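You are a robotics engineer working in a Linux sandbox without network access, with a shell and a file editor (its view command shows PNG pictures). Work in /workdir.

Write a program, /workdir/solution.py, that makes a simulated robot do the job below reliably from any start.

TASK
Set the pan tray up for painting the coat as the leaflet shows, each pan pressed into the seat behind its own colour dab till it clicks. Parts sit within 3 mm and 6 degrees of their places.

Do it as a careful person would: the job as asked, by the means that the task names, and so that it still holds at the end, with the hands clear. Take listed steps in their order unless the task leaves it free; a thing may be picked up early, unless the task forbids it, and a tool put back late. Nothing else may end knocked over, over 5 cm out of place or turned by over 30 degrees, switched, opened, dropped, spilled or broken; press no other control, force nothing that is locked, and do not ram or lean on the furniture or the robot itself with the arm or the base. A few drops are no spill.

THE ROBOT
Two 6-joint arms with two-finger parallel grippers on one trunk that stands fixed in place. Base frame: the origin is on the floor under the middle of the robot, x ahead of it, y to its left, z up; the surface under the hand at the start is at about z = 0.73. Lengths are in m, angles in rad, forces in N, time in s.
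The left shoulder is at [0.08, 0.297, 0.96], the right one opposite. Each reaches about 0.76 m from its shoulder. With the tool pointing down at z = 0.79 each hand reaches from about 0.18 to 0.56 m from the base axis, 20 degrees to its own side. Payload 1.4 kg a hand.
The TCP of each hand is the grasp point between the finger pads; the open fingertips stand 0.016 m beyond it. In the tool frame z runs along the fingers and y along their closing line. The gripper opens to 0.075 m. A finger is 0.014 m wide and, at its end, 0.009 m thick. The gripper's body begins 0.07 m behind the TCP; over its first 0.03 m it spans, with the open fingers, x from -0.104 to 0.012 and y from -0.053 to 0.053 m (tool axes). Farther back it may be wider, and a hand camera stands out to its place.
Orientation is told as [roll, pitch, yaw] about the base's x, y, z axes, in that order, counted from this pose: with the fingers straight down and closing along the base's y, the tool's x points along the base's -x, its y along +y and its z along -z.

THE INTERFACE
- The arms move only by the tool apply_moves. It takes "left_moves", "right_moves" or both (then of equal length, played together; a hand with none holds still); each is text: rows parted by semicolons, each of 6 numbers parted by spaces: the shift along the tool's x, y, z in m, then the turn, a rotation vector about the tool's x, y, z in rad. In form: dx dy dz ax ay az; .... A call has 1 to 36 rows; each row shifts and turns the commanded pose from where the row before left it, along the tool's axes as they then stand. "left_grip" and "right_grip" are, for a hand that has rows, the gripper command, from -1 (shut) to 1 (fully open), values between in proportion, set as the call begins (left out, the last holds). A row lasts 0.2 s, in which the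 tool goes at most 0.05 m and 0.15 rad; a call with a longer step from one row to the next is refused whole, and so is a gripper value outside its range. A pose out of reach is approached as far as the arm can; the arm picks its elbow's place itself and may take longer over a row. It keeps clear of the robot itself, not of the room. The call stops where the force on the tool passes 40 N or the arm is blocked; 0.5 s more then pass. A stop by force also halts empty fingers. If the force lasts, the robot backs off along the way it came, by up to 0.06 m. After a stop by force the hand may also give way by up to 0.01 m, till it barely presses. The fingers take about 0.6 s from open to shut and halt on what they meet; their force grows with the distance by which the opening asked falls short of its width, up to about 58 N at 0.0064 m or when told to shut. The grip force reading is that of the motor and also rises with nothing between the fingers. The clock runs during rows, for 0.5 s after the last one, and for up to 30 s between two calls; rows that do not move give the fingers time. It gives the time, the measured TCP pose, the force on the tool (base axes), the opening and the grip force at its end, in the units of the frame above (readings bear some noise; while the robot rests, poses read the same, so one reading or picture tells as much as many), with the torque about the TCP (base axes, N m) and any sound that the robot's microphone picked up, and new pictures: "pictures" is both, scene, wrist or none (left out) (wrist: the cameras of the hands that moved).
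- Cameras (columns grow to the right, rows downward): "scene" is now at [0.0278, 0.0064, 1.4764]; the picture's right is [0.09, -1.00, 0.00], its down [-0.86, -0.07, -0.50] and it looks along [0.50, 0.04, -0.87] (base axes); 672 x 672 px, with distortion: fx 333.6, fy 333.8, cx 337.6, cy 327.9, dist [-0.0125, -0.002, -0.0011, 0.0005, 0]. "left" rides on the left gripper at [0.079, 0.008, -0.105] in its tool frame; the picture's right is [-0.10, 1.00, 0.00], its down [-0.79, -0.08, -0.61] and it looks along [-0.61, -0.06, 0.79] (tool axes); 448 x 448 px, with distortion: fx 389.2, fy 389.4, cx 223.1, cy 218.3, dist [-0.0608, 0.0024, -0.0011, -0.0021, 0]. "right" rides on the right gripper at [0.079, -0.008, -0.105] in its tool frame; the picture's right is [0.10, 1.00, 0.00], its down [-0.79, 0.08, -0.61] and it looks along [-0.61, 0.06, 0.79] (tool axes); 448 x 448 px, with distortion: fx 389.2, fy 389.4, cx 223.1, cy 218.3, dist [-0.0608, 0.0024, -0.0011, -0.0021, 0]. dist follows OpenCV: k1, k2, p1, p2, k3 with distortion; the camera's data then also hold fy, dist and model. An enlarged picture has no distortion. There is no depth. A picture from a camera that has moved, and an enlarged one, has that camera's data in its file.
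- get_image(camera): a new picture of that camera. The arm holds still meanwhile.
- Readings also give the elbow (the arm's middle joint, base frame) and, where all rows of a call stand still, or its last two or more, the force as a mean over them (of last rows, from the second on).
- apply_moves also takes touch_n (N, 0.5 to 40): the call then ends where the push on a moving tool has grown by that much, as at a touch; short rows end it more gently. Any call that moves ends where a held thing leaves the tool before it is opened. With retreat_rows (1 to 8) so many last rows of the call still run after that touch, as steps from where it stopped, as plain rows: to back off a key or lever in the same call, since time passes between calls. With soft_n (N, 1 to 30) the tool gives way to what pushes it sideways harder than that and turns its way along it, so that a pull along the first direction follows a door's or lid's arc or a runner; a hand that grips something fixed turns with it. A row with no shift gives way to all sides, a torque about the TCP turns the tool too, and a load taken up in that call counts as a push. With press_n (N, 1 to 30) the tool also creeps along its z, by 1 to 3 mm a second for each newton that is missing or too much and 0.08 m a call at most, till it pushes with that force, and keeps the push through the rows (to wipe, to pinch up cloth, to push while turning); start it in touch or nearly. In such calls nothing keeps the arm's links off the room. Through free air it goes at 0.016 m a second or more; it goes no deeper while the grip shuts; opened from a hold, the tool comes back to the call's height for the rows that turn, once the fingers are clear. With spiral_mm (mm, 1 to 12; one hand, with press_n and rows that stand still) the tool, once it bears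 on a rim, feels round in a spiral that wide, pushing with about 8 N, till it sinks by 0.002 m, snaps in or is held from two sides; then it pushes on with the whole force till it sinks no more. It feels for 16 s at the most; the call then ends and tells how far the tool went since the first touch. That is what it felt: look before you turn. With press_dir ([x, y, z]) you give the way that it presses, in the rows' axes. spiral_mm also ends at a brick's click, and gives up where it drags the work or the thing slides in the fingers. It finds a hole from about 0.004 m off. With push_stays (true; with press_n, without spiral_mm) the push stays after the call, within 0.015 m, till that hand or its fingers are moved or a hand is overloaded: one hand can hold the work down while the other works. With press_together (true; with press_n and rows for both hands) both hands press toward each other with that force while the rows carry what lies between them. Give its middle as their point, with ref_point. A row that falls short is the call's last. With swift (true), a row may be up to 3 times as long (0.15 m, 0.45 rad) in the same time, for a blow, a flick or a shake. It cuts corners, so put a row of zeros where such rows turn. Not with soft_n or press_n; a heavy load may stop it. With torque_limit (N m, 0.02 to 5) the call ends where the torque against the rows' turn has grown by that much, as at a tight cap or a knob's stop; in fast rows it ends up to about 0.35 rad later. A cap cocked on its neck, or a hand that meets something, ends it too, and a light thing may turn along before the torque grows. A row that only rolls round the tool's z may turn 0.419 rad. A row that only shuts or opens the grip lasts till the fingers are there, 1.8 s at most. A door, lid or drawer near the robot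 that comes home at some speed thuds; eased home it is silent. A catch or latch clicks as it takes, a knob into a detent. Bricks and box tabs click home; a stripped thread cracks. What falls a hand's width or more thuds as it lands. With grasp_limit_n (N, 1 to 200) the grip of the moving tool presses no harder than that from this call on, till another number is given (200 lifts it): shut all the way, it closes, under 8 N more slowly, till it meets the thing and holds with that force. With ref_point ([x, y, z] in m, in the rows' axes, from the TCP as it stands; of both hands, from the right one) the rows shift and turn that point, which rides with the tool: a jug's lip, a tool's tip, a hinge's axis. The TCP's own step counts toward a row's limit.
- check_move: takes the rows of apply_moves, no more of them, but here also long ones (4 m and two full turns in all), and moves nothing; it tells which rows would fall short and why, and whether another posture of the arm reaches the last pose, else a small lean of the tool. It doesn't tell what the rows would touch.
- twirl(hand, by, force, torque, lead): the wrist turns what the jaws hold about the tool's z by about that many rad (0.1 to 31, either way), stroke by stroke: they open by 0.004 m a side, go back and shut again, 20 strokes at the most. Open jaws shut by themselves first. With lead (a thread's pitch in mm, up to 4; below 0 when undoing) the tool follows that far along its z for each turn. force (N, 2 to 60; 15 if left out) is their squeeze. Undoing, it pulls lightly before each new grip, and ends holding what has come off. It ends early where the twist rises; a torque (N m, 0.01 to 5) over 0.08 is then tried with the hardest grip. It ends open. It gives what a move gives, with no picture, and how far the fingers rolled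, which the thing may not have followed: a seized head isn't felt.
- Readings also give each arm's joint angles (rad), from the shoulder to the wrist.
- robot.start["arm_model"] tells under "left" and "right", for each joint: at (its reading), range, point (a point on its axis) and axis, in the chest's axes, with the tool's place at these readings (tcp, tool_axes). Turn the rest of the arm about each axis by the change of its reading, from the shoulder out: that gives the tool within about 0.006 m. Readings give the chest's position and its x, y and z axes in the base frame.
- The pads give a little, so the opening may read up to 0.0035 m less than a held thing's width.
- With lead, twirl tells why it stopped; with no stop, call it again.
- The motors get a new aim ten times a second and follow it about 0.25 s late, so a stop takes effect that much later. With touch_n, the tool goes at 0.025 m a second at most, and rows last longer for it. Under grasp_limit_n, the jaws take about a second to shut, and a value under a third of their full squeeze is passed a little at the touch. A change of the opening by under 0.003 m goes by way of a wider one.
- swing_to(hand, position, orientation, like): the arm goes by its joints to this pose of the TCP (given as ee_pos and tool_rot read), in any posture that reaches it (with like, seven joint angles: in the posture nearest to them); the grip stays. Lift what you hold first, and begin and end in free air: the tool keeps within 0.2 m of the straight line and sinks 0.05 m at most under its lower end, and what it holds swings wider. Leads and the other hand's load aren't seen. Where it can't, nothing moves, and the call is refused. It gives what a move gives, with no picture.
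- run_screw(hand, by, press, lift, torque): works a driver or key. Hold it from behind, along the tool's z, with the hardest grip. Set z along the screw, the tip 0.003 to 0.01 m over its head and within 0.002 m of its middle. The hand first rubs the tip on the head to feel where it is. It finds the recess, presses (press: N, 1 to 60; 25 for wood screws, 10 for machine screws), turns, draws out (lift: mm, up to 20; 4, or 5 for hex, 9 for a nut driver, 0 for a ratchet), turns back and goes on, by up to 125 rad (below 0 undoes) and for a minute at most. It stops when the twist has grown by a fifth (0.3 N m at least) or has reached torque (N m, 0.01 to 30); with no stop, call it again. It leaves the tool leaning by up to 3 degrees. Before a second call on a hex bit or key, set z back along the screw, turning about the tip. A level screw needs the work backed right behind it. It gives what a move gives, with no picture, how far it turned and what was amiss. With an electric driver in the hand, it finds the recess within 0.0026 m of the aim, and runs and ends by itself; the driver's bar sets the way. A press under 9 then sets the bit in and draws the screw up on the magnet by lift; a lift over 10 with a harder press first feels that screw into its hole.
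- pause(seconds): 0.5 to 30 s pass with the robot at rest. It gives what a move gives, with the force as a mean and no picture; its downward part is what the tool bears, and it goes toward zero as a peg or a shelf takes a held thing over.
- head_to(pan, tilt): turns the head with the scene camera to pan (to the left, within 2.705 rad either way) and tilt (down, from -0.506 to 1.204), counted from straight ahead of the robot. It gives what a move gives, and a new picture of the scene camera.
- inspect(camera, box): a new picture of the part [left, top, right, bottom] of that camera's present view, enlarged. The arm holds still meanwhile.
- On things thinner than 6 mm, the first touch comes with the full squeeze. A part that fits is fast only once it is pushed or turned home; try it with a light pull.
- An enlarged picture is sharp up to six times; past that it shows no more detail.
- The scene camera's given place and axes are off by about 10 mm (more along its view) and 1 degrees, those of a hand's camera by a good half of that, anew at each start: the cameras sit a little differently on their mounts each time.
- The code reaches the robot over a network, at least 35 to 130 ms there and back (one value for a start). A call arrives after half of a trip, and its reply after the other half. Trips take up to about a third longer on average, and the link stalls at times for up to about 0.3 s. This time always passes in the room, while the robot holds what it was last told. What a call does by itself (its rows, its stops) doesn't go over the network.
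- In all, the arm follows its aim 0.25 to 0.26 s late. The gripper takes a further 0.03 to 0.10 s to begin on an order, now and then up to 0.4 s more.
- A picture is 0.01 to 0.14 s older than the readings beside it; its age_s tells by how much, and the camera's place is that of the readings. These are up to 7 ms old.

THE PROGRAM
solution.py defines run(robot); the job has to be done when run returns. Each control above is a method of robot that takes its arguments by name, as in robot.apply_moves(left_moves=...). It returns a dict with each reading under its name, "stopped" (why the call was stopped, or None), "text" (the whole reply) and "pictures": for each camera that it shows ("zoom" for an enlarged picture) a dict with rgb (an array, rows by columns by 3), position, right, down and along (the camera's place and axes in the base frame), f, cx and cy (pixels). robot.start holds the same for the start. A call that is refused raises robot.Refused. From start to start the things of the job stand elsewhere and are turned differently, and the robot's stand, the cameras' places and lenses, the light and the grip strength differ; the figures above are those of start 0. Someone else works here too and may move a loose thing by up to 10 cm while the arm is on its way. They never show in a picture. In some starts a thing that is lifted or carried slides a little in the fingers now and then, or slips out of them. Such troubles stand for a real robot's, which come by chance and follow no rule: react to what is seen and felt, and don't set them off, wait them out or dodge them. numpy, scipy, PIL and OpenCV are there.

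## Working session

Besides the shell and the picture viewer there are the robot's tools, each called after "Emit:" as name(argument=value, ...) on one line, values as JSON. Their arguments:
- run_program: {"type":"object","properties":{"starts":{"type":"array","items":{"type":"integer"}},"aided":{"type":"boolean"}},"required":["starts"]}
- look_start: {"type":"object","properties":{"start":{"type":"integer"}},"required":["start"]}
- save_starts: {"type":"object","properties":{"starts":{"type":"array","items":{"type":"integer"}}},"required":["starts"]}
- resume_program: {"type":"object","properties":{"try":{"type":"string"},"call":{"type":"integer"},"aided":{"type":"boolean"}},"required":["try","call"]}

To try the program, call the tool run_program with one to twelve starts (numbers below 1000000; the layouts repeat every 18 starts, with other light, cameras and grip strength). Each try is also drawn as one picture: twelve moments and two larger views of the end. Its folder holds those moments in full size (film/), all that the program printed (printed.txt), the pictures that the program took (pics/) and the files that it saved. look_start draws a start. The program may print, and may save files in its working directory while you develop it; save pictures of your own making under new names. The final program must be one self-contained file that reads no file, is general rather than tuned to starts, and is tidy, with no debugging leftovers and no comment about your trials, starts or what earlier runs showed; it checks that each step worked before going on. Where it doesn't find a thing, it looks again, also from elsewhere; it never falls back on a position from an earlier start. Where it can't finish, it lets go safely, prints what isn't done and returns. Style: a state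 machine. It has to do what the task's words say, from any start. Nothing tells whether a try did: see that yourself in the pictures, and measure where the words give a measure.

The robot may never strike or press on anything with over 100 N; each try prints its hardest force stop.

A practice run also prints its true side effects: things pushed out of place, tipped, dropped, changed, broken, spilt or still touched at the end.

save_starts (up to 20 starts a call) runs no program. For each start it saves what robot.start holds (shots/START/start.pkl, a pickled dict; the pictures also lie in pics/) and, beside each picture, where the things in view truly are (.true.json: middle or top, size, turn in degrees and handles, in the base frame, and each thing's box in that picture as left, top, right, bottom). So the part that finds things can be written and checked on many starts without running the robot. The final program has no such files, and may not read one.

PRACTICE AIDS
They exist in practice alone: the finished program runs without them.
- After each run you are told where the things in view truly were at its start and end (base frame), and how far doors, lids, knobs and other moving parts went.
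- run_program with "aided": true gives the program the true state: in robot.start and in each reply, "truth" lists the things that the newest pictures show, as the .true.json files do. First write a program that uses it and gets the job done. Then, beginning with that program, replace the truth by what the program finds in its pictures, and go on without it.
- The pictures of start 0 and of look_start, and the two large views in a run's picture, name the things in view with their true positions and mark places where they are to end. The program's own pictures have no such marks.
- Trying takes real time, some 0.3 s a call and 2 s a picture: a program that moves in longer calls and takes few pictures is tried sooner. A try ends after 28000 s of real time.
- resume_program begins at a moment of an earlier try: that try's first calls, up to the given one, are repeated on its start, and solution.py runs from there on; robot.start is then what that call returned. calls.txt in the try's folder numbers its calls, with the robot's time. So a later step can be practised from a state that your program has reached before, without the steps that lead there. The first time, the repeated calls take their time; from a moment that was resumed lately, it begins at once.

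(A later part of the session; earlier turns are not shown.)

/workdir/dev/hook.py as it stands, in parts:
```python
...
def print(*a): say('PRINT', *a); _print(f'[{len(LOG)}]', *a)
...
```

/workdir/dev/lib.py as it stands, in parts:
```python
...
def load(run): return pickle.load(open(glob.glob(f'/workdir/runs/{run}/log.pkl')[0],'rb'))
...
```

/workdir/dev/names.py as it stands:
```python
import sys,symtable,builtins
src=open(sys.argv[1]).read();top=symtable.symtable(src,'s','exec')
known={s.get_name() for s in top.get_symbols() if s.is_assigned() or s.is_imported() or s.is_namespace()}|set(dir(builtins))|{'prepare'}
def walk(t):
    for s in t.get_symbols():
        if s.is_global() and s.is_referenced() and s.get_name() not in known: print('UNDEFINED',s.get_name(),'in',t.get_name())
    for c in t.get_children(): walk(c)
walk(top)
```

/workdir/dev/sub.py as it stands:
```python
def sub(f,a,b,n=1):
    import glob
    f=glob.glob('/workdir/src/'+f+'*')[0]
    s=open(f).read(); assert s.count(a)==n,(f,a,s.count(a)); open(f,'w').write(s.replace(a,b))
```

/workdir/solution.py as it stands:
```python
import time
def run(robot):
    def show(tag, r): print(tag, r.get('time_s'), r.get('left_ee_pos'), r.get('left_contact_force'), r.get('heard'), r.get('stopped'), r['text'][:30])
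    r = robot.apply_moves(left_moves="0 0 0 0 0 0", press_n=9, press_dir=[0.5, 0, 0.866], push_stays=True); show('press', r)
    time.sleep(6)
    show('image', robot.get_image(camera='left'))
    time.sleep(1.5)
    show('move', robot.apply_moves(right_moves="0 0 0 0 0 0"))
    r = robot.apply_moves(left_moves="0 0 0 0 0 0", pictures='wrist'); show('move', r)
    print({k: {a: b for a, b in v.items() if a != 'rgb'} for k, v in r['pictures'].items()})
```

```bash
cd /workdir; cat dev/hook.py; cat build.sh; cat dev/x8.py
```

```text
# ======================= development hook =======================
import pickle, time, traceback, os
np.set_printoptions(suppress=True, linewidth=200, precision=2)
LOG = []; TRACE = []; JOB = [None]; PIC = [0]; T0 = time.time()
def say(*a):
    TRACE.append(f"[{len(LOG)} t{next((l[2]['time_s'] for l in LOG[::-1] if 'time_s' in l[2]),0)}] " + ' '.join(str(x) for x in a))
class Proxy:
    def __init__(s, robot): s._r = robot; s.start = robot.start; s.Refused = robot.Refused
    def __getattr__(s, name):
        def call(**k):
            r = getattr(s._r, name)(**k)
            light = dict(r); light['pictures'] = {c: {a: b for a, b in p.items() if a != 'rgb'} for c, p in r.get('pictures', {}).items()}
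            LOG.append((name, k, light))
            if r.get('pictures'): PIC[0] = len(LOG)
            extra = [l for l in r.get('text', '').split('\n') if l.strip() and not any(l.startswith(p) for p in ('time_s', 'left', 'right', 'chest', 'head pan', 'stopped'))]
            if name != 'apply_moves' and r.get('heard'): say('  HEARD', name, r['heard'])
            if name == 'apply_moves' and (r.get('stopped') or 'press_n' in k or 'touch_n' in k or 'heard' in r.get('text', '') or any('short' in l for l in extra)):
                arm = 'left' if 'left_moves' in k else 'right'
                say('  MOVE', {a: b for a, b in k.items() if 'moves' not in a and a != 'press_dir'}, 'F', r[arm + '_contact_force'], 'w', r[arm + '_width'], (r.get('stopped') or '')[:110], ' | '.join(extra)[:400])
            return r
        return call
def overlay(view, items, name):
    k = 2; im = cv2.resize(np.uint8(255 * (view.rgb / 255.) ** 0.7), None, fx=k, fy=k, interpolation=cv2.INTER_CUBIC)
    cols = [(255, 0, 0), (0, 200, 0), (0, 120, 255), (255, 0, 255), (255, 160, 0)]
    for j, (shape, T) in enumerate(items):
        for u, w in view.outline(shape, T)[1]:
            cv2.circle(im, (int(((u + .5) * k - .5) * 16), int(((w + .5) * k - .5) * 16)), 18, cols[j % 5], -1, cv2.LINE_AA, 4)
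    cv2.imwrite(f'ov_{PIC[0]:04d}_{name}.jpg', im[..., ::-1], [cv2.IMWRITE_JPEG_QUALITY, 85])
LASTFIT = []; _fit = fit
def fit(views, shape, *a, **k):
    r = _fit(views, shape, *a, **k); LASTFIT.append((views[0], shape, r)); return r
SNAP = []
def snap(job, name):
    w = job.world
    SNAP.append(dict(name=name, call=len(LOG), pic=PIC[0], grip=job.grip, part=w.parts.index(job.part) if job.part else None,
                     arm=job.arm.name if job.arm else None, tool=job.arm.tool if job.arm else None, mount=job.arm.mount if job.arm else None,
                     width=job.arm.width if job.arm else None, Ts=[p.T for p in w.parts] if w else None, homes=[p.home for p in w.parts] if w else None,
                     tray=w and w.tray, leg=None if job.leg is None else {k: v for k, v in vars(job.leg).items() if k != 'arm'}))
def wrap(name):
    f = getattr(Job, name)
    def g(job, *a, **k):
        LASTFIT.clear(); before = job.grip; tb = job.arm.tool if job.arm else None; snap(job, 'in ' + name)
        try:
            return f(job, *a, **k)
        finally:
            try: report(job, name, before, tb)
            except Exception: say('report failed', traceback.format_exc()[-300:])
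            snap(job, name)
    setattr(Job, name, g)
def report(job, name, before, tb):
    arm, part, leg = job.arm, job.part, job.leg
    best = lambda shape: max((x for x in LASTFIT if (x[1].half == part.shape.half).all()), key=lambda x: x[2][1], default=None)
    if name in ('start', 'survey') and job.world:
        say(name, 'tray', job.world.tray[:2, 3], f'{max(x[2][1] for x in LASTFIT if x[1] is TRAY):.2f}', 'leaflet ' + str(sorted({round(float(x[2][1]), 2) for x in LASTFIT if x[1] is LEAFLET})[::-1][:3]) if name == 'start' else '', 'missing', [p.name for p in job.world.parts if p.T is None], 'doubted', [p.name for p in job.world.parts if p.post and not p.home])
        for j, v in enumerate({id(x[0]): x[0] for x in LASTFIT if x[1] is not TRAY_ON_MAT and (name != 'start' or x[1] is not TRAY)}.values()):
            overlay(v, [(p.shape, p.T) for p in job.world.parts if p.T is not None] + [(TRAY, job.world.tray), (LEAFLET, job.world.leaflet)], f'{name}{j}')
    elif name == 'choose' and part and leg and part.T is not None:
        a, b = leg.start @ leg.entry, leg.end @ leg.hold
        say(f"== {part.name} at {part.T[:3,3].round(0)} tilt {tilt(part.T):.0f}: {leg.arm.name} c{leg.cost:.1f} w{leg.width:.0f}/{leg.opening:.0f} lean {180-tilt(a):.0f},{180-tilt(b):.0f} slack {slack(posture(leg.arm.side,a)):.0f},{slack(posture(leg.arm.side,b)):.0f}", '' if leg.last else f'via {leg.end[:3,3].round(0)}')
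    elif name == 'take_bearing':
        b = max((x for x in LASTFIT if x[1] is STANDS or (x[1].half == TRAY.half).all()), key=lambda x: x[2][1])
        say('  bearing' + (' stands' if b[1] is STANDS else ''), f'{b[2][1]:.2f}', 'd', gap(tb, arm.tool).round(1), '' if job.grip is None else f'off {-part.off_goal(arm.tool @ job.grip).round(1)} lead {arm.lead[:3].round(1)}')
        overlay(b[0], [(b[1], job.world.tray if b[1] is TRAY else job.world.mat)], 'tray')
    elif name == 'spot':
        b = best(part.shape)
        say('  spot', f'{b[2][1]:.2f}', 'd', gap(tb, arm.tool).round(1), 'err', arm.error(arm.read).round(1))
        overlay(b[0], [(part.look, b[2][0])], 'spot')
    elif name == 'feel' and LASTFIT:
        b = best(part.shape)
        say('  feel', f'{b[2][1]:.2f}', 'w', round(arm.width, 1), 'grip-plan', gap(inv(leg.hold), job.grip).round(1) if job.grip is not None else None)
        overlay(b[0], [(part.look, b[2][0])], 'feel')
    elif name == 'check':
        b = best(part.shape)
        if b and part.T is not None:
            pass
        if b:
            say('  check', f'{b[2][1]:.2f}', 'off', -part.off_goal(b[2][0]).round(1), 'home', part.home); overlay(b[0], [(part.look, b[2][0])], 'check')
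    elif name == 'calibrate':
        say('  mount', arm.mount[:3, 3] - CAMERA * (1, arm.side, 1))
    elif name == 'press' and job.grip is not None:
        say('  pressed:', 'clicked', part.fast, 'eased', job.eased)
    elif name == 'approach':
        pass
    elif name == 'ease_in':
        say('  eased:', job.eased, 'lead', arm.lead[:3].round(1))
    elif name == 'secure':
        say('  secure', part.name, 'catches', job.catches, 'clicked', sum(p.clicked for p in job.world.parts))
    else:
        say(' ', name)
for _n in ('start', 'survey', 'seek', 'choose', 'take_bearing', 'spot', 'feel', 'check', 'calibrate', 'press', 'recover', 'finish', 'revisit', 'secure', 'approach', 'ease_in'):
    if hasattr(Job, _n): wrap(_n)
_sink = Arm.sink
def sink(arm, T, *a):
    n = len(LOG); _sink(arm, T, *a); say('  sink', len(LOG) - n, 'miss', gap(T, arm.tool)[:3].round(1), 'lead', arm.lead[:3].round(1), 'Fz', arm.reply[arm.name + '_contact_force'][2])
Arm.sink = sink
_print = print
def print(*a): say('PRINT', *a); _print(f'[{len(LOG)}]', *a)
def run(robot):
    proxy = Proxy(robot)
    if robot.start['time_s'] > 0:
        pics = {n: robot.get_image(camera=n)['pictures'][n] for n in ('left', 'right')}
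        proxy.start = dict(robot.pause(seconds=0.5)); proxy.start['pictures'] = pics
    job = Job(proxy)
    try:
        if 'prepare' in globals(): prepare(job)
        job.run()
    except Exception:
        print(traceback.format_exc())
    finally:
        open('trace.txt', 'w').write('\n'.join(TRACE))
        w = job.world
        pickle.dump(dict(log=LOG, snap=SNAP, tray=w and w.mat, leaflet=w and w.leaflet, tones=w and [p.tone for p in w.parts], mend=job.mend), open('log.pkl', 'wb'))
        _print('real', round(time.time() - T0), 'cpu', round(time.process_time()), 'calls', len(LOG), 'catches', job.catches, 'pops', sum('pop' in str(l[2].get('heard')) for l in LOG))
#!/bin/bash
# build.sh [final | extra-file]
cd /workdir
if [ "$1" = final ]; then cat src/p*.py > solution.py; else cat src/p*.py dev/hook.py $1 > solution.py; fi
OMP_NUM_THREADS=1 python3 solution.py && python3 dev/names.py solution.py && wc -l solution.py
def prepare(job):
    # a few parts, each first offered beside its seat
    f=Job.choose
    def g(j):
        for i,p in enumerate(j.world.parts):
            if i not in (3,4,10,11,12,13): p.tries=99
        return f(j)
    Job.choose=g
    rnd=np.random.default_rng(int(1e4*job.robot.start['right_ee_pos'][0]))
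    pr=Job.press; se=Job.seating; shift=[np.zeros(3)]
    Job.seating=lambda j: pose(shift[0])@se(j)
    def p(j):
        if not j.eased:
            a=rnd.uniform(0,6.28); shift[0]=np.array([np.cos(a),np.sin(a),0])*(3.5 if j.part.shape is PAN else 2.5)
            j.arm.steer(raised(j.seating(),j.part.depth+4),1,3)
        try: return pr(j)
        finally: shift[0]=np.zeros(3)
    Job.press=p
    fin=Job.finish
    def fin2(j):
        for p in j.world.parts: p.home=p.home or p.tries==99
        return fin(j)
    Job.finish=fin2
```

```bash
cd /workdir; cat dev/sub.py; cat > /tmp/h.py <<'EOF'
import pickle,glob,collections,re
c=collections.Counter()
for f in glob.glob('runs/02[6-9]_*/log.pkl'):
    try: L=pickle.load(open(f,'rb'))['log']
    except Exception as e: continue
    for n,k,r in L:
        if r.get('heard'): c[(n,re.sub(r'[0-9.]+','#',str(r['heard'])))]+=1
for k,v in c.most_common(): print(v,k)
EOF
python3 /tmp/h.py
```

```text
def sub(f,a,b,n=1):
    import glob
    f=glob.glob('/workdir/src/'+f+'*')[0]
    s=open(f).read(); assert s.count(a)==n,(f,a,s.count(a)); open(f,'w').write(s.replace(a,b))
360 ('apply_moves', 'snap')
24 ('apply_moves', 'pop')
```

```bash
cd /workdir; awk -F'[][ ]' '$2>=520 && $2<=680' runs/029_start124/trace.txt | cut -c1-190
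```

```text
[524 t752.8]   feel 0.82 w 48.6 grip-plan [ 4.6  0.   0.4 -0.1  1.9 -0. ]
[526 t760.6]   feel 0.74 w 48.6 grip-plan [ 4.6 -0.   0.6 -0.1  1.8 -0. ]
[526 t760.6]   bearing 0.88 d [-1.8  0.4  0.1  0.1  0.4  0.1] off [-1.6  4.6 22.5  0.9  0.1  0. ] lead [0. 0. 0.]
[528 t763.1]   feel 0.70 w 48.6 grip-plan [ 4.6 -0.   0.6 -0.1  1.7 -0. ]
[528 t763.1]   bearing 0.92 d [-0.6  0.6  0.  -0.5  0.2  0.2] off [-0.9  0.5 11.  -0.3  0.5 -0. ] lead [-0.1  0.5  0. ]
[540 t776.4]   sink 12 miss [0.5 0.4 0.5] lead [ -2.3  -1.3 -15.6] Fz 7.5
[541 t776.4]   feel 0.68 w 48.6 grip-plan [ 4.5 -0.   0.7 -0.1  1.7 -0. ]
[541 t776.4]   bearing 0.93 d [ 0.3 -0.5  0.9  0.  -0.1 -0. ] off [ 0.9 -0.1  1.4 -0.1 -0.4 -0. ] lead [ -2.3  -1.3 -15.6]
[542 t778.6]   pressed: clicked False eased False
[546 t782.4]   bearing 0.89 d [ 0.7 -0.5 -1.4  0.5  0.  -0.2] 
[546 t782.4]   check 0.71 off [ 0.8 -1.1  1.3  1.1 -1.1  0. ] home True
[546 t782.4] == brush rest at [ 547. -448.  742.] tilt 1: right c3.7 w8/22 lean 10,10 slack 21,41 
[549 t793.9]   spot 0.95 d [-0.2  1.7 -0.  -0.1  1.1 -0. ] err [-3.4 11.  -2.8 -0.7  0.5  2.9]
[551 t795.5]   spot 0.93 d [-0.3  0.3  0.2  0.2 -0.2  0. ] err [-4.2 10.8 -2.7 -0.5  0.3  2.9]
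[561 t805.0]   feel 0.92 w 6.7 grip-plan [ 1.1  0.3  0.5 -1.1 -0.5 -0. ]
[563 t812.0]   feel 0.80 w 6.7 grip-plan [ 1.   0.3  0.5 -1.1 -0.  -0. ]
[563 t812.0]   bearing 0.93 d [ 0.7 -0.6  0.3  0.3  0.   0.1] off [ 0.9 -0.9 26.7  0.3 -0.2  0.5] lead [0. 0. 0.]
[568 t817.2]   feel 0.77 w 6.7 grip-plan [ 4.2  0.6 -3.6 -1.2  2.   0.1]
[568 t817.2]   bearing 0.92 d [ 0.1 -0.7 -0.3 -0.1  0.1 -0. ] off [-3.1 -0.1 13.   0.1  2.2 -0.2] lead [-1.8 -0.3  1.8]
[576 t825.0]   feel 0.81 w 6.7 grip-plan [ 2.8  0.3 -1.8 -1.2  1.6 -0.1]
[576 t825.0]   bearing 0.89 d [-1.2  0.6  0.3  0.  -0.   0.1] off [ 1.3  1.5  9.7  0.2 -0.6  0.5] lead [4.2 1.4 1. ]
[585 t835.1]   sink 9 miss [2.2 0.7 6.8] lead [ -7.   -2.  -16.1] Fz 5.3
[586 t835.1]   feel 0.83 w 6.7 grip-plan [ 2.7  0.3 -1.7 -1.2  1.5 -0.1]
[586 t835.1]   bearing 0.89 d [ 0.2  0.1  1.  -0.2 -0.3  0.1] off [ 2.8  0.7  7.6  0.  -0.8  0.3] lead [ -7.   -2.  -16.1]
[587 t836.6]   pressed: clicked False eased False
[588 t836.6]   feel 0.84 w 6.7 grip-plan [ 2.6  0.3 -1.5 -1.2  1.4 -0.1]
[588 t836.6]   bearing 0.89 d [-0.5  0.2 -0.7  0.1  0.2  0.1] off [ 3.1  0.7  7.6  0.  -0.8  0.3] lead [-2.3 -0.3 -4.5]
[590 t838.1]   feel 0.84 w 6.7 grip-plan [ 2.6  0.3 -1.5 -1.2  1.3 -0.1]
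[590 t838.1]   bearing 0.89 d [ 0.2  0.   0.   0.  -0.1 -0. ] off [ 3.1  0.7  7.6  0.  -0.9  0.2] lead [-4.6 -0.6 -5. ]
[592 t839.5]   feel 0.82 w 6.7 grip-plan [ 2.5  0.3 -1.4 -1.1  1.2 -0.1]
[592 t839.5]   bearing 0.87 d [ 1.5 -1.7 -0.5 -0.1  0.1 -0.2] off [ 3.2  0.7  7.5  0.2 -1.1  0.2] lead [-5.5 -2.6 -5.4]
[594 t842.4]   feel 0.82 w 6.7 grip-plan [ 2.4  0.3 -1.4 -1.1  1.2 -0.1]
[594 t842.4]   bearing 0.88 d [-0.2  0.7  0.7  0.1 -0.2  0.1] off [ 3.2  0.6  7.5  0.2 -1.   0.1] lead [-8.1 -2.  -4.4]
[596 t843.8]   feel 0.83 w 6.7 grip-plan [ 2.4  0.3 -1.3 -1.1  1.3 -0.1]
[596 t843.8]   bearing 0.88 d [-0.   0.7 -0.1  0.1 -0.2  0.1] off [ 3.1  0.6  7.4  0.3 -1.   0. ] lead [-10.5  -1.5  -5. ]
[598 t845.2]   feel 0.82 w 6.7 grip-plan [ 2.4  0.3 -1.2 -1.1  0.9 -0.1]
[598 t845.2]   bearing 0.88 d [ 0.8 -1.4 -0.3 -0.1  0.1 -0.1] off [ 3.   0.5  7.3  0.3 -1.3 -0. ] lead [-12.2  -3.1  -5.3]
[600 t847.6]   feel 0.82 w 6.7 grip-plan [ 2.3  0.3 -1.2 -1.1  1.1 -0.1]
[600 t847.6]   bearing 0.88 d [ 0.3  0.1  0.1 -0.  -0.  -0.1] off [ 2.7  0.4  7.3  0.3 -1.  -0.3] lead [-13.9  -2.6  -4.9]
[600 t847.6]   eased: False lead [-13.9  -2.6  -4.9]
[600 t847.6] PRINT brush rest: it does not go into its seat
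[602 t853.0]   recover
[603 t853.0]   feel 0.89 w 6.7 grip-plan [ 0.   0.   0.2  0.  -0.1 -0. ]
[614 t864.1]   sink 10 miss [-0.  -0.2  2.2] lead [  1.2   0.9 -13.7] Fz 8.7
[620 t873.8] survey tray [444.67 -13.14] 0.81  missing [] doubted []
[620 t873.8] == brush rest at [296.   6. 750.] tilt 1: left c1.1 w8/22 lean 1,0 slack 50,38 
[622 t884.2]   spot 0.91 d [-4.1 -1.4 -1.3  0.4  0.7 -0. ] err [-9.7 17.7 -3.7 -3.8  1.3  3.1]
[625 t887.2]   spot 0.89 d [-0.9 -0.6  0.2  0.1 -0.1  0. ] err [-11.   16.8  -3.6  -3.7   1.2   3.1]
[630 t892.0]   feel 0.86 w 6.8 grip-plan [-1.1 -0.3 -1.1  0.  -0.2 -0.1]
[633 t901.8]   feel 0.85 w 6.8 grip-plan [-1.1 -0.3 -1.   0.  -0.2 -0.1]
[633 t901.8]   bearing 0.95 d [-1.7 -1.9 -0.4  0.2  0.5  0.1] off [ 0.2 -3.  26.6 -0.2  0.  -0.1] lead [0. 0. 0.]
[636 t905.3]   feel 0.84 w 6.8 grip-plan [-1.1 -0.4 -1.   0.  -0.3 -0.2]
[636 t905.3]   bearing 0.90 d [-0.5  0.   0.2 -0.1 -0.  -0. ] off [-1.7  0.  10.1  0.2  0.2  0.2] lead [2.6 1.2 1.9]
[649 t918.3]   sink 13 miss [ 0.9 -0.3 -0.9] lead [ -1.3   3.  -15.1] Fz 7.1
[650 t918.3]   feel 0.83 w 6.8 grip-plan [-1.1 -0.4 -1.   0.  -0.3 -0.2]
[650 t918.3]   bearing 0.90 d [ 0.2  0.2  0.1 -0.   0.1  0.1] off [ 1.1 -0.1 -0.7 -0.4 -0.2  0.3] lead [ -1.3   3.  -15.1]
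[651 t920.0]   pressed: clicked False eased False
[655 t923.7]   bearing 0.92 d [ 1.5  0.6 -1.   0.1 -0.   0.2] 
[655 t923.7]   check 0.89 off [ 0.4 -0.  -0.  -0.4 -0.6  0.6] home True
[656 t930.6] == blue brush at [ 320. -264.  751.] tilt 1: right c2.3 w10/24 lean 1,0 slack 38,29 
[658 t934.6]   bearing stands 0.90 d [ 0.8  3.4  1.3  0.3 -0.1 -0. ] 
[658 t934.6]   spot 0.88 d [ 0.8  3.4  1.3  0.3 -0.1 -0. ] err [-5.9 11.4 -0.8  0.1 -0.6  2.9]
[660 t936.9]   bearing stands 0.85 d [ 0.   1.1 -0.3  0.  -0.1  0.1] 
[660 t936.9]   spot 0.88 d [ 0.   1.1 -0.3  0.  -0.1  0.1] err [-6.3 12.4 -1.1  0.1 -0.8  3.1]
[666 t943.3]   feel 0.84 w 8.4 grip-plan [-0.5 -0.1  0.4  0.  -0.1 -0.1]
[668 t947.7]   feel 0.94 w 8.4 grip-plan [-0.5  0.1  0.4  0.  -0.2 -0. ]
[668 t947.7]   bearing 0.89 d [ 0.2 -0.7 -1.2  0.1 -0.2 -0.1] off [ 2.8 -1.2 22.2  0.1 -0.   0.3] lead [0. 0. 0.]
[671 t950.3]   feel 0.88 w 8.4 grip-plan [-0.5  0.   0.4  0.  -0.2 -0. ]
[671 t950.3]   bearing 0.88 d [-0.3 -0.2 -0.   0.1  0.   0. ] off [-0.5 -0.2  9.1 -0.3  0.   0.1] lead [ 0.3 -0.2  0.2]
```

```bash
cd /workdir; awk -F'[][ ]' '$2>=385 && $2<=490' runs/029_start133/trace.txt | cut -c1-170
```

```text
[386 t511.0]   feel 0.89 w 37.3 grip-plan [ 3.   0.1 -0.3  0.1  0.4 -0. ]
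[386 t511.0]   bearing 0.91 d [ 0.1  0.   0.  -0.  -0.   0. ] off [ 0.1  0.6  5.3  0.3 -0.5  0. ] lead [-4.9 -1.8 -4.9]
[388 t512.5]   feel 0.89 w 37.3 grip-plan [ 3.   0.1 -0.3  0.1  0.4 -0. ]
[388 t512.5]   bearing 0.90 d [ 0.6  0.  -0.1  0.1 -0.2 -0.1] off [ 0.   0.6  5.4  0.3 -0.6  0. ] lead [-5.2 -2.4 -5.1]
[390 t514.0]   feel 0.89 w 37.3 grip-plan [ 3.   0.1 -0.4  0.1  0.4 -0. ]
[390 t514.0]   bearing 0.90 d [-0.   0.2  0.   0.  -0.   0.1] off [ 0.1  0.6  5.4  0.4 -0.6  0. ] lead [-6.3 -2.9 -4.9]
[392 t515.4]   feel 0.88 w 37.3 grip-plan [ 3.   0.1 -0.3  0.1  0.4 -0. ]
[392 t515.4]   bearing 0.90 d [-0.   0.2 -0.  -0.1  0.1 -0.1] off [-0.4  0.6  5.5  0.2 -0.4  0. ] lead [-6.8 -3.6 -5.2]
[394 t516.9]   feel 0.90 w 37.3 grip-plan [ 3.   0.1 -0.2  0.1  0.3 -0. ]
[394 t516.9]   bearing 0.89 d [-0.2  0.3 -0.3 -0.1  0.1  0. ] off [-0.3  0.5  5.5  0.2 -0.4  0. ] lead [-7.8 -4.1 -5.3]
[396 t518.3]   feel 0.89 w 37.3 grip-plan [ 2.9  0.1 -0.2  0.1  0.3 -0. ]
[396 t518.3]   bearing 0.89 d [ 0.4  0.1  0.3  0.1 -0.1 -0.1] off [-1.4  0.2  5.6  0.1 -0.2  0. ] lead [-7.1 -4.5 -4.8]
[398 t519.8]   feel 0.90 w 37.3 grip-plan [ 3.   0.1 -0.2  0.1  0.4 -0. ]
[398 t519.8]   bearing 0.89 d [-0.2  0.5  0.1 -0.   0.1  0.1] off [-2.  -0.4  5.9  0.   0.1  0. ] lead [-5.1 -4.4 -5.1]
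[400 t521.2]   feel 0.91 w 37.3 grip-plan [ 3.   0.1 -0.2  0.1  0.4 -0. ]
[400 t521.2]   bearing 0.91 d [-0.1  0.2 -0.1  0.   0.1 -0. ] off [-0.   0.5  5.8  0.  -0.  -0. ] lead [-5.1 -5.5 -5.1]
[402 t522.6]   feel 0.92 w 37.3 grip-plan [ 3.   0.1 -0.2  0.1  0.4 -0. ]
[402 t522.6]   bearing 0.91 d [-0.2  0.1  0.1 -0.1 -0.1  0. ] off [ 0.   0.2  5.9 -0.   0.1  0. ] lead [-4.8 -6.2 -5. ]
[404 t524.1]   feel 0.88 w 37.3 grip-plan [ 3.   0.1 -0.3  0.1  0.4 -0. ]
[404 t524.1]   bearing 0.90 d [-0.1  0.1  0.1  0.1  0.  -0. ] off [ 0.2 -0.4  6.1 -0.   0.2 -0. ] lead [-4.5 -6.4 -5. ]
[406 t525.5]   feel 0.89 w 37.3 grip-plan [ 3.   0.1 -0.3  0.1  0.4 -0. ]
[406 t525.5]   bearing 0.90 d [-0.3  0.1 -0.2 -0.   0.   0.1] off [ 0.5 -0.7  6.3  0.3  0.4  0. ] lead [-4.1 -6.8 -5.3]
[408 t527.0]   feel 0.88 w 37.3 grip-plan [ 3.   0.1 -0.3  0.1  0.4 -0. ]
[408 t527.0]   bearing 0.91 d [-0.1  0.2  0.1  0.1  0.   0. ] off [ 0.5 -0.8  6.3  0.3  0.4  0. ] lead [-3.  -7.7 -4.9]
[410 t528.5]   feel 0.88 w 37.3 grip-plan [ 3.   0.1 -0.2  0.1  0.4 -0. ]
[410 t528.5]   bearing 0.90 d [ 0.1  0.1  0.   0.1 -0.1 -0. ] off [ 0.5 -1.3  6.3  0.4  0.5 -0. ] lead [-1.6 -8.2 -5. ]
[412 t529.8]   feel 0.87 w 37.3 grip-plan [ 3.   0.1 -0.2  0.1  0.4 -0. ]
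[412 t529.8]   bearing 0.90 d [-0.4 -0.2 -0.2  0.1  0.1 -0. ] off [ 0.8 -2.5  6.2  0.4  0.5  0. ] lead [-1.1 -8.  -5.1]
[414 t531.3]   feel 0.88 w 37.3 grip-plan [ 2.9  0.1 -0.2  0.1  0.3 -0. ]
[414 t531.3]   bearing 0.90 d [ 0.2  0.2  0.1 -0.  -0.1  0. ] off [ 0.9 -2.8  6.3  0.2  0.6 -0. ] lead [ 0.2 -7.4 -5.1]
[416 t532.8]   feel 0.89 w 37.3 grip-plan [ 2.9  0.1 -0.2  0.1  0.4 -0. ]
[416 t532.8]   bearing 0.91 d [-0.1  0.   0.  -0.   0.1  0. ] off [ 0.9 -2.9  6.3  0.1  0.8  0. ] lead [ 1.1 -6.9 -5. ]
[418 t534.3]   feel 0.89 w 37.3 grip-plan [ 3.   0.1 -0.2  0.1  0.3 -0. ]
[418 t534.3]   bearing 0.91 d [-0.2 -0.4  0.2  0.1  0.1 -0.1] off [ 1.3 -2.9  6.2 -0.   0.7  0. ] lead [ 1.7 -6.8 -4.7]
[420 t535.6]   feel 0.90 w 37.3 grip-plan [ 2.9  0.1 -0.1  0.1  0.3 -0. ]
[420 t535.6]   bearing 0.91 d [-0.3 -0.  -0.3 -0.1  0.1  0.1] off [ 1.4 -2.9  6.2  0.   0.6  0. ] lead [ 2.4 -6.2 -5.3]
[422 t537.1]   feel 0.90 w 37.3 grip-plan [ 2.9  0.1 -0.1  0.1  0.3 -0. ]
[422 t537.1]   bearing 0.91 d [ 0.1  0.1  0.4  0.1 -0.1 -0. ] off [ 1.5 -3.   6.  -0.1  0.5  0. ] lead [ 3.3 -5.3 -4.5]
[424 t538.4]   feel 0.90 w 37.3 grip-plan [ 2.9  0.1 -0.1  0.1  0.4 -0. ]
[424 t538.4]   bearing 0.92 d [ 0.3 -0.6 -0.   0.  -0.  -0. ] off [ 1.5 -3.   6.  -0.   0.5 -0. ] lead [ 2.6 -4.  -5. ]
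[426 t539.9]   feel 0.88 w 37.3 grip-plan [ 2.9  0.1 -0.1  0.1  0.4 -0. ]
[426 t539.9]   bearing 0.90 d [ 0.5 -0.9 -0.2 -0.1  0.1 -0.2] off [ 1.6 -2.8  5.9  0.   0.4 -0. ] lead [ 2.1 -3.2 -5.1]
[428 t541.2]   feel 0.88 w 37.3 grip-plan [ 2.9  0.1 -0.1  0.1  0.4 -0. ]
[428 t541.2]   bearing 0.90 d [ 0.3 -0.6 -0.2  0.   0.1 -0.1] off [ 1.6 -2.7  5.8 -0.1  0.3 -0. ] lead [ 1.3 -2.2 -5.1]
[430 t542.7]   feel 0.88 w 37.3 grip-plan [ 2.9  0.1 -0.1  0.1  0.4 -0. ]
[430 t542.7]   bearing 0.90 d [ 0.1 -0.1 -0.  -0.1 -0.1  0. ] off [ 1.7 -2.7  5.6 -0.6 -0.1 -0. ] lead [ 0.4 -0.6 -4.8]
[432 t544.0]   feel 0.88 w 37.3 grip-plan [ 2.9  0.1 -0.1  0.1  0.4 -0. ]
[432 t544.0]   bearing 0.91 d [-0.1 -0.4  0.1 -0.   0.1 -0. ] off [ 1.7 -2.6  5.5 -0.7 -0.2  0. ] lead [-0.8  0.4 -4.8]
[434 t545.5]   feel 0.88 w 37.3 grip-plan [ 2.9  0.1 -0.1  0.1  0.4 -0. ]
[434 t545.5]   bearing 0.90 d [ 0.2 -0.2 -0.1 -0.1 -0.  -0. ] off [ 1.7 -2.5  5.4 -0.6 -0.4 -0. ] lead [-1.7  1.6 -5. ]
[436 t547.0]   feel 0.89 w 37.3 grip-plan [ 2.9  0.1 -0.1  0.1  0.3  0. ]
[436 t547.0]   bearing 0.90 d [ 0.2 -0.1 -0.  -0.   0.  -0.1] off [ 1.6 -2.3  5.3 -0.8 -0.6  0. ] lead [-2.4  2.8 -5. ]
[438 t548.5]   feel 0.88 w 37.3 grip-plan [ 2.9  0.1 -0.1  0.1  0.4  0. ]
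[438 t548.5]   bearing 0.90 d [ 0.  -0.2 -0.  -0.1 -0.1  0.1] off [ 1.7 -2.2  5.3 -0.8 -0.6 -0. ] lead [-3.3  3.7 -5. ]
[440 t550.0]   feel 0.90 w 37.3 grip-plan [ 2.9  0.1 -0.1  0.1  0.3  0. ]
[440 t550.0]   bearing 0.91 d [ 0.3 -0.3 -0.  -0.1  0.1 -0. ] off [ 1.6 -2.1  5.3 -0.8 -0.8  0. ] lead [-4.7  5.2 -5. ]
[442 t551.4]   feel 0.89 w 37.3 grip-plan [ 2.9  0.1 -0.1  0.   0.3  0. ]
[442 t551.4]   bearing 0.90 d [ 0.2 -0.2 -0.  -0.1 -0.1 -0. ] off [ 1.6 -2.   5.2 -0.8 -0.8  0. ] lead [-6.2  6.7 -5. ]
[444 t552.9]   feel 0.87 w 37.3 grip-plan [ 3.   0.1 -0.2  0.   0.2  0. ]
[444 t552.9]   bearing 0.88 d [ 0.  -0.   0.1  0.1 -0.   0. ] off [ 0.8 -0.6  5.5 -0.4 -0.7 -0. ] lead [-7.1  7.2 -5. ]
[446 t554.3]   feel 0.89 w 37.3 grip-plan [ 3.   0.1 -0.3  0.   0.3  0. ]
[446 t554.3]   bearing 0.91 d [-0.  -0.1 -0.1 -0.1 -0.  -0. ] off [ 0.3 -0.1  5.6 -0.4 -0.7 -0. ] lead [-8.5  8.4 -5.1]
[448 t555.8]   feel 0.90 w 37.3 grip-plan [ 2.9  0.1 -0.1  0.   0.2  0. ]
[448 t555.8]   bearing 0.88 d [ 0.1 -0.3 -0.1 -0.1 -0.  -0. ] off [-0.7  0.6  5.7 -0.4 -0.4  0. ] lead [-8.9  8.6 -5.4]
[448 t555.8]   eased: False lead [-8.9  8.6 -5.4]
[448 t555.8] PRINT front dipper: it does not go into its seat
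[451 t566.9]   recover
[452 t566.9]   feel 0.85 w 37.3 grip-plan [ 0.1  0.  -0.2  0.   0.2 -0. ]
[464 t579.1]   sink 11 miss [ 0.1  0.5 -0.5] lead [ -1.3  -2.3 -14.5] Fz 10.9
[470 t588.9] survey tray [392.82  45.27] 0.85  missing [] doubted []
[470 t588.9] == front dipper at [245. -78. 753.] tilt 0: right c1.2 w38/52 lean 0,0 slack 52,40 
[472 t600.3]   spot 0.86 d [ 0.3 -2.2 -0.5 -1.  -0.1 -0. ] err [ 2.   8.6 -5.8 -1.   2.1  0.1]
[474 t602.5]   spot 0.85 d [ 0.2 -0.4 -0.   0.2  0.  -0. ] err [ 2.2  7.5 -5.6 -0.7  2.1  0.1]
[480 t609.6]   feel 0.88 w 37.4 grip-plan [-0.7  0.2 -0.2 -0.  -0.2 -0. ]
[482 t612.8]   feel 0.88 w 37.4 grip-plan [-0.6  0.2 -0.  -0.  -0.7 -0. ]
[482 t612.8]   bearing 0.97 d [-0.8 -2.   0.2 -1.1  0.   0.1] off [-1.  -1.8 22.9 -0.4 -0.3 -0. ] lead [0. 0. 0.]
[484 t615.6]   feel 0.87 w 37.4 grip-plan [-0.7  0.2  0.2 -0.  -0.8 -0. ]
[484 t615.6]   bearing 0.95 d [ 0.3 -0.8 -0.1 -0.   0.   0. ] off [ 0.4 -0.6 12.  -0.3 -0.2  0. ] lead [-0.1 -0.4 -1.4]
```

```bash
cd /workdir; awk -F'[][ ]' '$2>=50 && $2<=175' runs/029_start127/trace.txt | cut -c1-170; echo; awk -F'[][ ]' '$2>=535 && $2<=625' runs/029_start128/trace.txt | cut -c1-170
```

```text
[52 t153.1]   spot 0.99 d [-0.6 -0.1  0.2  0.   0.2 -0. ] err [-0.7  8.4 -1.4 -3.2 -0.   4.2]
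[58 t159.0]   feel 0.97 w 32.5 grip-plan [-0.2  0.3 -0.4 -0.4 -0.9  0.8]
[60 t161.8]   feel 0.90 w 32.5 grip-plan [-0.1  0.3 -0.6 -0.4 -0.1  0.8]
[73 t175.4]   sink 12 miss [ 0.3  0.3 -1.9] lead [ -0.7  -0.8 -12.3] Fz 6.4
[79 t184.9] survey tray [548.9   28.68] 0.96  missing [] doubted []
[79 t184.9] == pan 1 of the back row at [413. -91. 745.] tilt 0: left c14.5 w24/38 lean 30,30 slack 62,34 
[81 t195.5]   spot 0.95 d [-3.6 -3.2  0.5 -0.   1.1 -0. ] err [-10.7  -4.    2.7  -1.2  -1.4   1.7]
[83 t197.5]   spot 0.93 d [-1.3 -0.8  0.6  0.1  0.1 -0. ] err [-11.7  -5.1   3.4  -1.1  -1.3   1.7]
[89 t203.5]   feel 0.94 w 22.5 grip-plan [ 0.8  0.  -0.3  0.1  0.8  0.2]
[91 t208.0]   feel 0.85 w 22.5 grip-plan [ 0.9  0.  -0.2  0.1  1.2  0.2]
[91 t208.0]   bearing 0.95 d [-0.9 -1.5  0.1 -0.4 -0.8 -0.5] off [-1.2 -5.7 21.  -0.8 -0.3 -1. ] lead [0. 0. 0.]
[94 t211.5]   feel 0.87 w 22.5 grip-plan [ 1.   0.  -0.4  0.1  1.2  0.3]
[94 t211.5]   bearing 0.92 d [ 0.3 -0.2  0.3 -0.1 -0.1 -0.1] off [ 0.2 -0.1  8.9 -0.2 -0.3 -0. ] lead [-1.6  0.2 -5.7]
[97 t215.2]   MOVE {} F [3.9, -2.2, -1.8] w 0.0225  heard: snap
[97 t215.2]   sink 3 miss [-0.7  0.3  0.4] lead [-0.7 -0.4 -3.2] Fz -1.8
[97 t215.2]   pressed: clicked True eased False
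[100 t218.1]   bearing 0.96 d [-0.3 -0.1 -0.8 -0.   0.  -0. ] 
[100 t218.1]   check 0.91 off [ 1.1 -0.  -1.3  0.8  1.7  0.2] home True
[100 t218.1] == pan 2 of the back row at [418. 216. 745.] tilt 1: left c24.0 w24/38 lean 31,30 slack 38,20 
[102 t223.1]   spot 0.98 d [ 2.2 -1.5  2.3 -0.1 -0.1 -0. ] err [-8.9 -3.2  4.7 -1.3 -2.2  1.5]
[105 t226.3]   spot 0.79 d [-0.8  0.5  0.8 -0.   0.   0. ] err [-9.6 -2.8  5.5 -1.3 -2.2  1.5]
[112 t233.8]   feel 0.77 w 22.5 grip-plan [ 0.3  0.  -0.2 -0.2  0.8 -0.1]
[114 t238.9]   feel 0.71 w 22.5 grip-plan [ 0.3  0.1 -0.2 -0.2  0.9 -0.1]
[114 t238.9]   bearing 0.95 d [ 0.   2.2 -0.2 -0.1  0.2  0.2] off [ 6.4  1.4 32.7 -1.  -1.2 -0.1] lead [0. 0. 0.]
[120 t245.9]   feel 0.68 w 22.5 grip-plan [ 0.4  0.1 -0.8 -0.2 -0.  -0.1]
[120 t245.9]   bearing 0.94 d [ 0.1 -0.7  0.3  0.  -0.2 -0. ] off [-0.8 -0.7  6.4  0.1 -0.8  0.2] lead [ 4.2 -0.8  9.8]
[135 t262.1]   sink 15 miss [ 2.3 -0.5  2.1] lead [ -6.9   5.2 -19. ] Fz 5.7
[136 t262.1]   feel 0.78 w 22.5 grip-plan [ 0.4  0.1 -0.6 -0.2  0.4 -0.1]
[136 t262.1]   bearing 0.94 d [-0.  -1.8  0.8 -0.  -0.1 -0.2] off [ 2.6 -2.4  2.9 -0.2 -0.4 -0.3] lead [ -6.9   5.2 -19. ]
[137 t265.0]   pressed: clicked False eased False
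[138 t265.0]   feel 0.76 w 22.5 grip-plan [ 0.3  0.1 -0.5 -0.3  0.6 -0.1]
[138 t265.0]   bearing 0.93 d [-0.2  1.5 -0.4  0.   0.   0.2] off [ 3.  -2.5  2.9 -0.2 -0.3 -0. ] lead [-1.8  2.6 -4.1]
[140 t267.4]   feel 0.70 w 22.5 grip-plan [-0.1  0.1 -0.9 -0.3 -1.  -0.1]
[140 t267.4]   bearing 0.94 d [ 0.1 -1.7  0.2 -0.1 -0.  -0.2] off [ 3.1 -2.5  3.4 -0.4 -2.3 -0. ] lead [-2.8  2.5 -4.7]
[142 t270.5]   feel 0.61 w 22.5 grip-plan [-0.3  0.1 -1.2 -0.3 -2.1 -0.1]
[142 t270.5]   bearing 0.93 d [-0.3  0.2 -0.1 -0.   0.   0. ] off [ 3.3 -2.5  3.8 -0.2 -2.7 -0. ] lead [-4.6  4.4 -5.3]
[142 t270.5]   eased: False lead [-4.6  4.4 -5.3]
[142 t270.5] PRINT pan 2 of the back row: it sits badly in the fingers
[144 t276.7]   recover
[145 t276.7]   feel 0.83 w 22.5 grip-plan [0.7 0.  0.4 0.  1.8 0. ]
[158 t290.8]   sink 12 miss [ 1.8 -1.1 -1.3] lead [ -1.3   3.  -12.5] Fz 9.0
[165 t301.6] survey tray [548.9   28.68] 0.95  missing [] doubted []
[165 t301.6] == pan 2 of the back row at [401.   8. 745.] tilt 0: left c31.8 w24/38 lean 30,30 slack 62,20 
[167 t312.5]   spot 0.95 d [ 1.1  0.8  0.4  0.1 -0.2 -0. ] err [-11.1  -3.8   3.8  -1.1  -1.7   1.7]
[169 t314.4]   spot 0.83 d [ 0.6  1.2  0.2 -0.  -0.   0. ] err [-10.5  -2.6   4.   -1.1  -1.7   1.7]
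[175 t320.9]   feel 0.81 w 22.5 grip-plan [ 0.4  0.1 -0.  -0.3  0.6  0.1]

[541 t850.8]   sink 13 miss [ 0.7 -0.3 -1.1] lead [ -3.    2.3 -15.1] Fz 7.8
[542 t850.8]   feel 0.87 w 8.4 grip-plan [-0.4 -0.3 -1.1 -0.1 -0.2 -0.4]
[542 t850.8]   bearing 0.88 d [ 0.3  0.4  0.8  0.  -0.1 -0. ] off [ 1.   0.2 -0.3 -0.2  0.  -0.4] lead [ -3.    2.3 -15.1]
[543 t853.5]   pressed: clicked False eased False
[544 t853.5]   feel 0.87 w 8.4 grip-plan [-0.3 -0.3 -1.1 -0.1 -0.3 -0.5]
[544 t853.5]   bearing 0.89 d [-0.   0.  -0.6 -0.   0.1 -0.1] off [ 0.9  0.3 -0.2 -0.3  0.  -0.3] lead [-0.8  0.6 -4.6]
[547 t856.9]   bearing 0.92 d [-0.3 -0.4 -0.4  0.1  0.   0.1] 
[547 t856.9]   check 0.86 off [ 0.5  1.2 -0.  -0.   0.  -0.5] home True
[547 t856.9] == yellow brush at [ 453. -127.  751.] tilt 1: left c4.9 w10/24 lean 23,10 slack 9,47 
[549 t862.6]   bearing stands 0.75 d [-0.5 -0.7  0.  -0.2  0.3 -0.4] 
[549 t862.6]   spot 0.90 d [-0.5 -0.7  0.  -0.2  0.3 -0.4] err [25.3  5.  -5.1 -0.3  2.  -0.1]
[551 t865.3]   bearing stands 0.83 d [ 0.6  0.7 -0.1  0.3  0.   0.1] 
[551 t865.3]   spot 0.94 d [ 0.6  0.7 -0.1  0.3  0.   0.1] err [26.   4.7 -5.3  0.1  2.   0.1]
[556 t871.7]   feel 0.82 w 8.1 grip-plan [ 1.1 -0.5 -0.  -0.1 -0.3 -0.3]
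[558 t876.6]   feel 0.88 w 8.1 grip-plan [ 1.3 -0.5 -0.1 -0.1 -0.4 -0.5]
[558 t876.6]   bearing 0.94 d [-0.3 -0.2  0.4 -0.   0.  -0.1] off [ 0.8 -0.8 25.9 -0.1  0.   0.4] lead [0. 0. 0.]
[561 t879.3]   feel 0.89 w 8.6 grip-plan [ 1.4 -0.5 -0.1 -0.1 -0.4 -0.5]
[561 t879.3]   bearing 0.96 d [-0.  -0.1  0.  -0.   0.   0. ] off [ 0.3 -0.2 11.1 -0.   0.   0. ] lead [-0.5  0.6 -1.8]
[573 t892.0]   sink 12 miss [ 0.1 -0.4 -1.9] lead [ -0.7   2.2 -14.8] Fz 9.2
[574 t892.0]   feel 0.92 w 8.7 grip-plan [ 1.5 -0.6  0.6 -0.1 -2.4 -0.5]
[574 t892.0]   bearing 0.95 d [ 0.6  0.5  0.6 -0.1 -0.1  0.1] off [ 0.6  0.  -1.9 -2.1  0.   0. ] lead [ -0.7   2.2 -14.8]
[575 t894.7]   pressed: clicked False eased False
[576 t894.7]   feel 0.93 w 8.7 grip-plan [ 1.5 -0.6  0.6 -0.1 -2.4 -0.5]
[576 t894.7]   bearing 0.95 d [-0.2  0.6 -0.3  0.   0.   0. ] off [ 0.6 -0.  -1.8 -2.1  0.   0. ] lead [-0.4  1.3 -4.4]
[579 t898.0]   bearing 0.93 d [-0.   0.1 -0.9  0.1  0.1  0.1] 
[579 t898.0] PRINT yellow brush: it does not sit in its seat
[579 t898.0]   check 0.87 off [ 0.9  1.9 -0.  -0.   0.  -0.3] home False
[579 t898.0] == yellow brush at [442. 151. 770.] tilt 180: left c3.9 w10/24 lean 0,0 slack 41,41 
[581 t901.5]   bearing 0.95 d [-0.  -0.1 -0.  -0.1  0.1  0.1] 
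[581 t901.5]   spot 0.87 d [-0.  -0.1 -0.  -0.1  0.1  0.1] err [21.8  1.4 -1.3 -1.3  1.1  0.8]
[584 t904.8]   bearing 0.95 d [ 0.4  0.2 -0.1 -0.1  0.   0.1] 
[584 t904.8]   spot 0.85 d [ 0.4  0.2 -0.1 -0.1  0.   0.1] err [22.2  1.8 -1.3 -1.3  1.1  0.9]
[591 t912.7]   feel 0.87 w 8.5 grip-plan [ 0.9 -0.4 -0.6  0.  -0.1 -0.2]
[593 t914.4]   feel 0.89 w 8.5 grip-plan [ 1.  -0.4 -0.6  0.  -0.2 -0.2]
[593 t914.4]   bearing 0.96 d [-0.4 -0.2  0.   0.1  0.1 -0.1] off [ 0.5 -0.9 22.9  0.2 -0.  -0. ] lead [0. 0. 0.]
[596 t917.1]   feel 0.89 w 8.5 grip-plan [ 1.  -0.4 -0.6  0.  -0.2 -0.3]
[596 t917.1]   bearing 0.90 d [-0.7  0.8 -0.1 -0.3 -0.5 -0.1] off [-1.4  1.7  8.9 -0.2  0.  -0. ] lead [-0.5  0.1 -3.4]
[606 t927.9]   sink 10 miss [ 0.3  0.2 -1.3] lead [ -0.9  -0.6 -15.2] Fz 7.1
[607 t927.9]   feel 0.81 w 8.5 grip-plan [ 0.9 -0.4 -0.6  0.  -0.2 -0.3]
[607 t927.9]   bearing 0.90 d [-0.1  0.3  0.5  0.1 -0.2  0. ] off [ 0.3  0.4 -0.8  0.1 -0.   0. ] lead [ -0.9  -0.6 -15.2]
[608 t929.7]   pressed: clicked False eased False
[609 t929.7]   feel 0.81 w 8.5 grip-plan [ 0.9 -0.4 -0.6  0.  -0.3 -0.3]
[609 t929.7]   bearing 0.91 d [ 0.2  0.3 -0.6  0.  -0.  -0. ] off [ 0.2  0.4 -0.8  0.1 -0.   0. ] lead [-0.   0.1 -4.6]
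[612 t933.1]   bearing 0.89 d [ 0.2 -0.8 -0.2 -0.2  0.7 -0.1] 
[612 t933.1]   check 0.82 off [ 0.8  0.3 -0.   0.  -0.  -0.1] home True
[612 t933.1]   choose
[615 t939.4] survey tray [518.96 124.75] 0.74  missing [] doubted []
[615 t939.4]   choose
[615 t939.4]   finish
```

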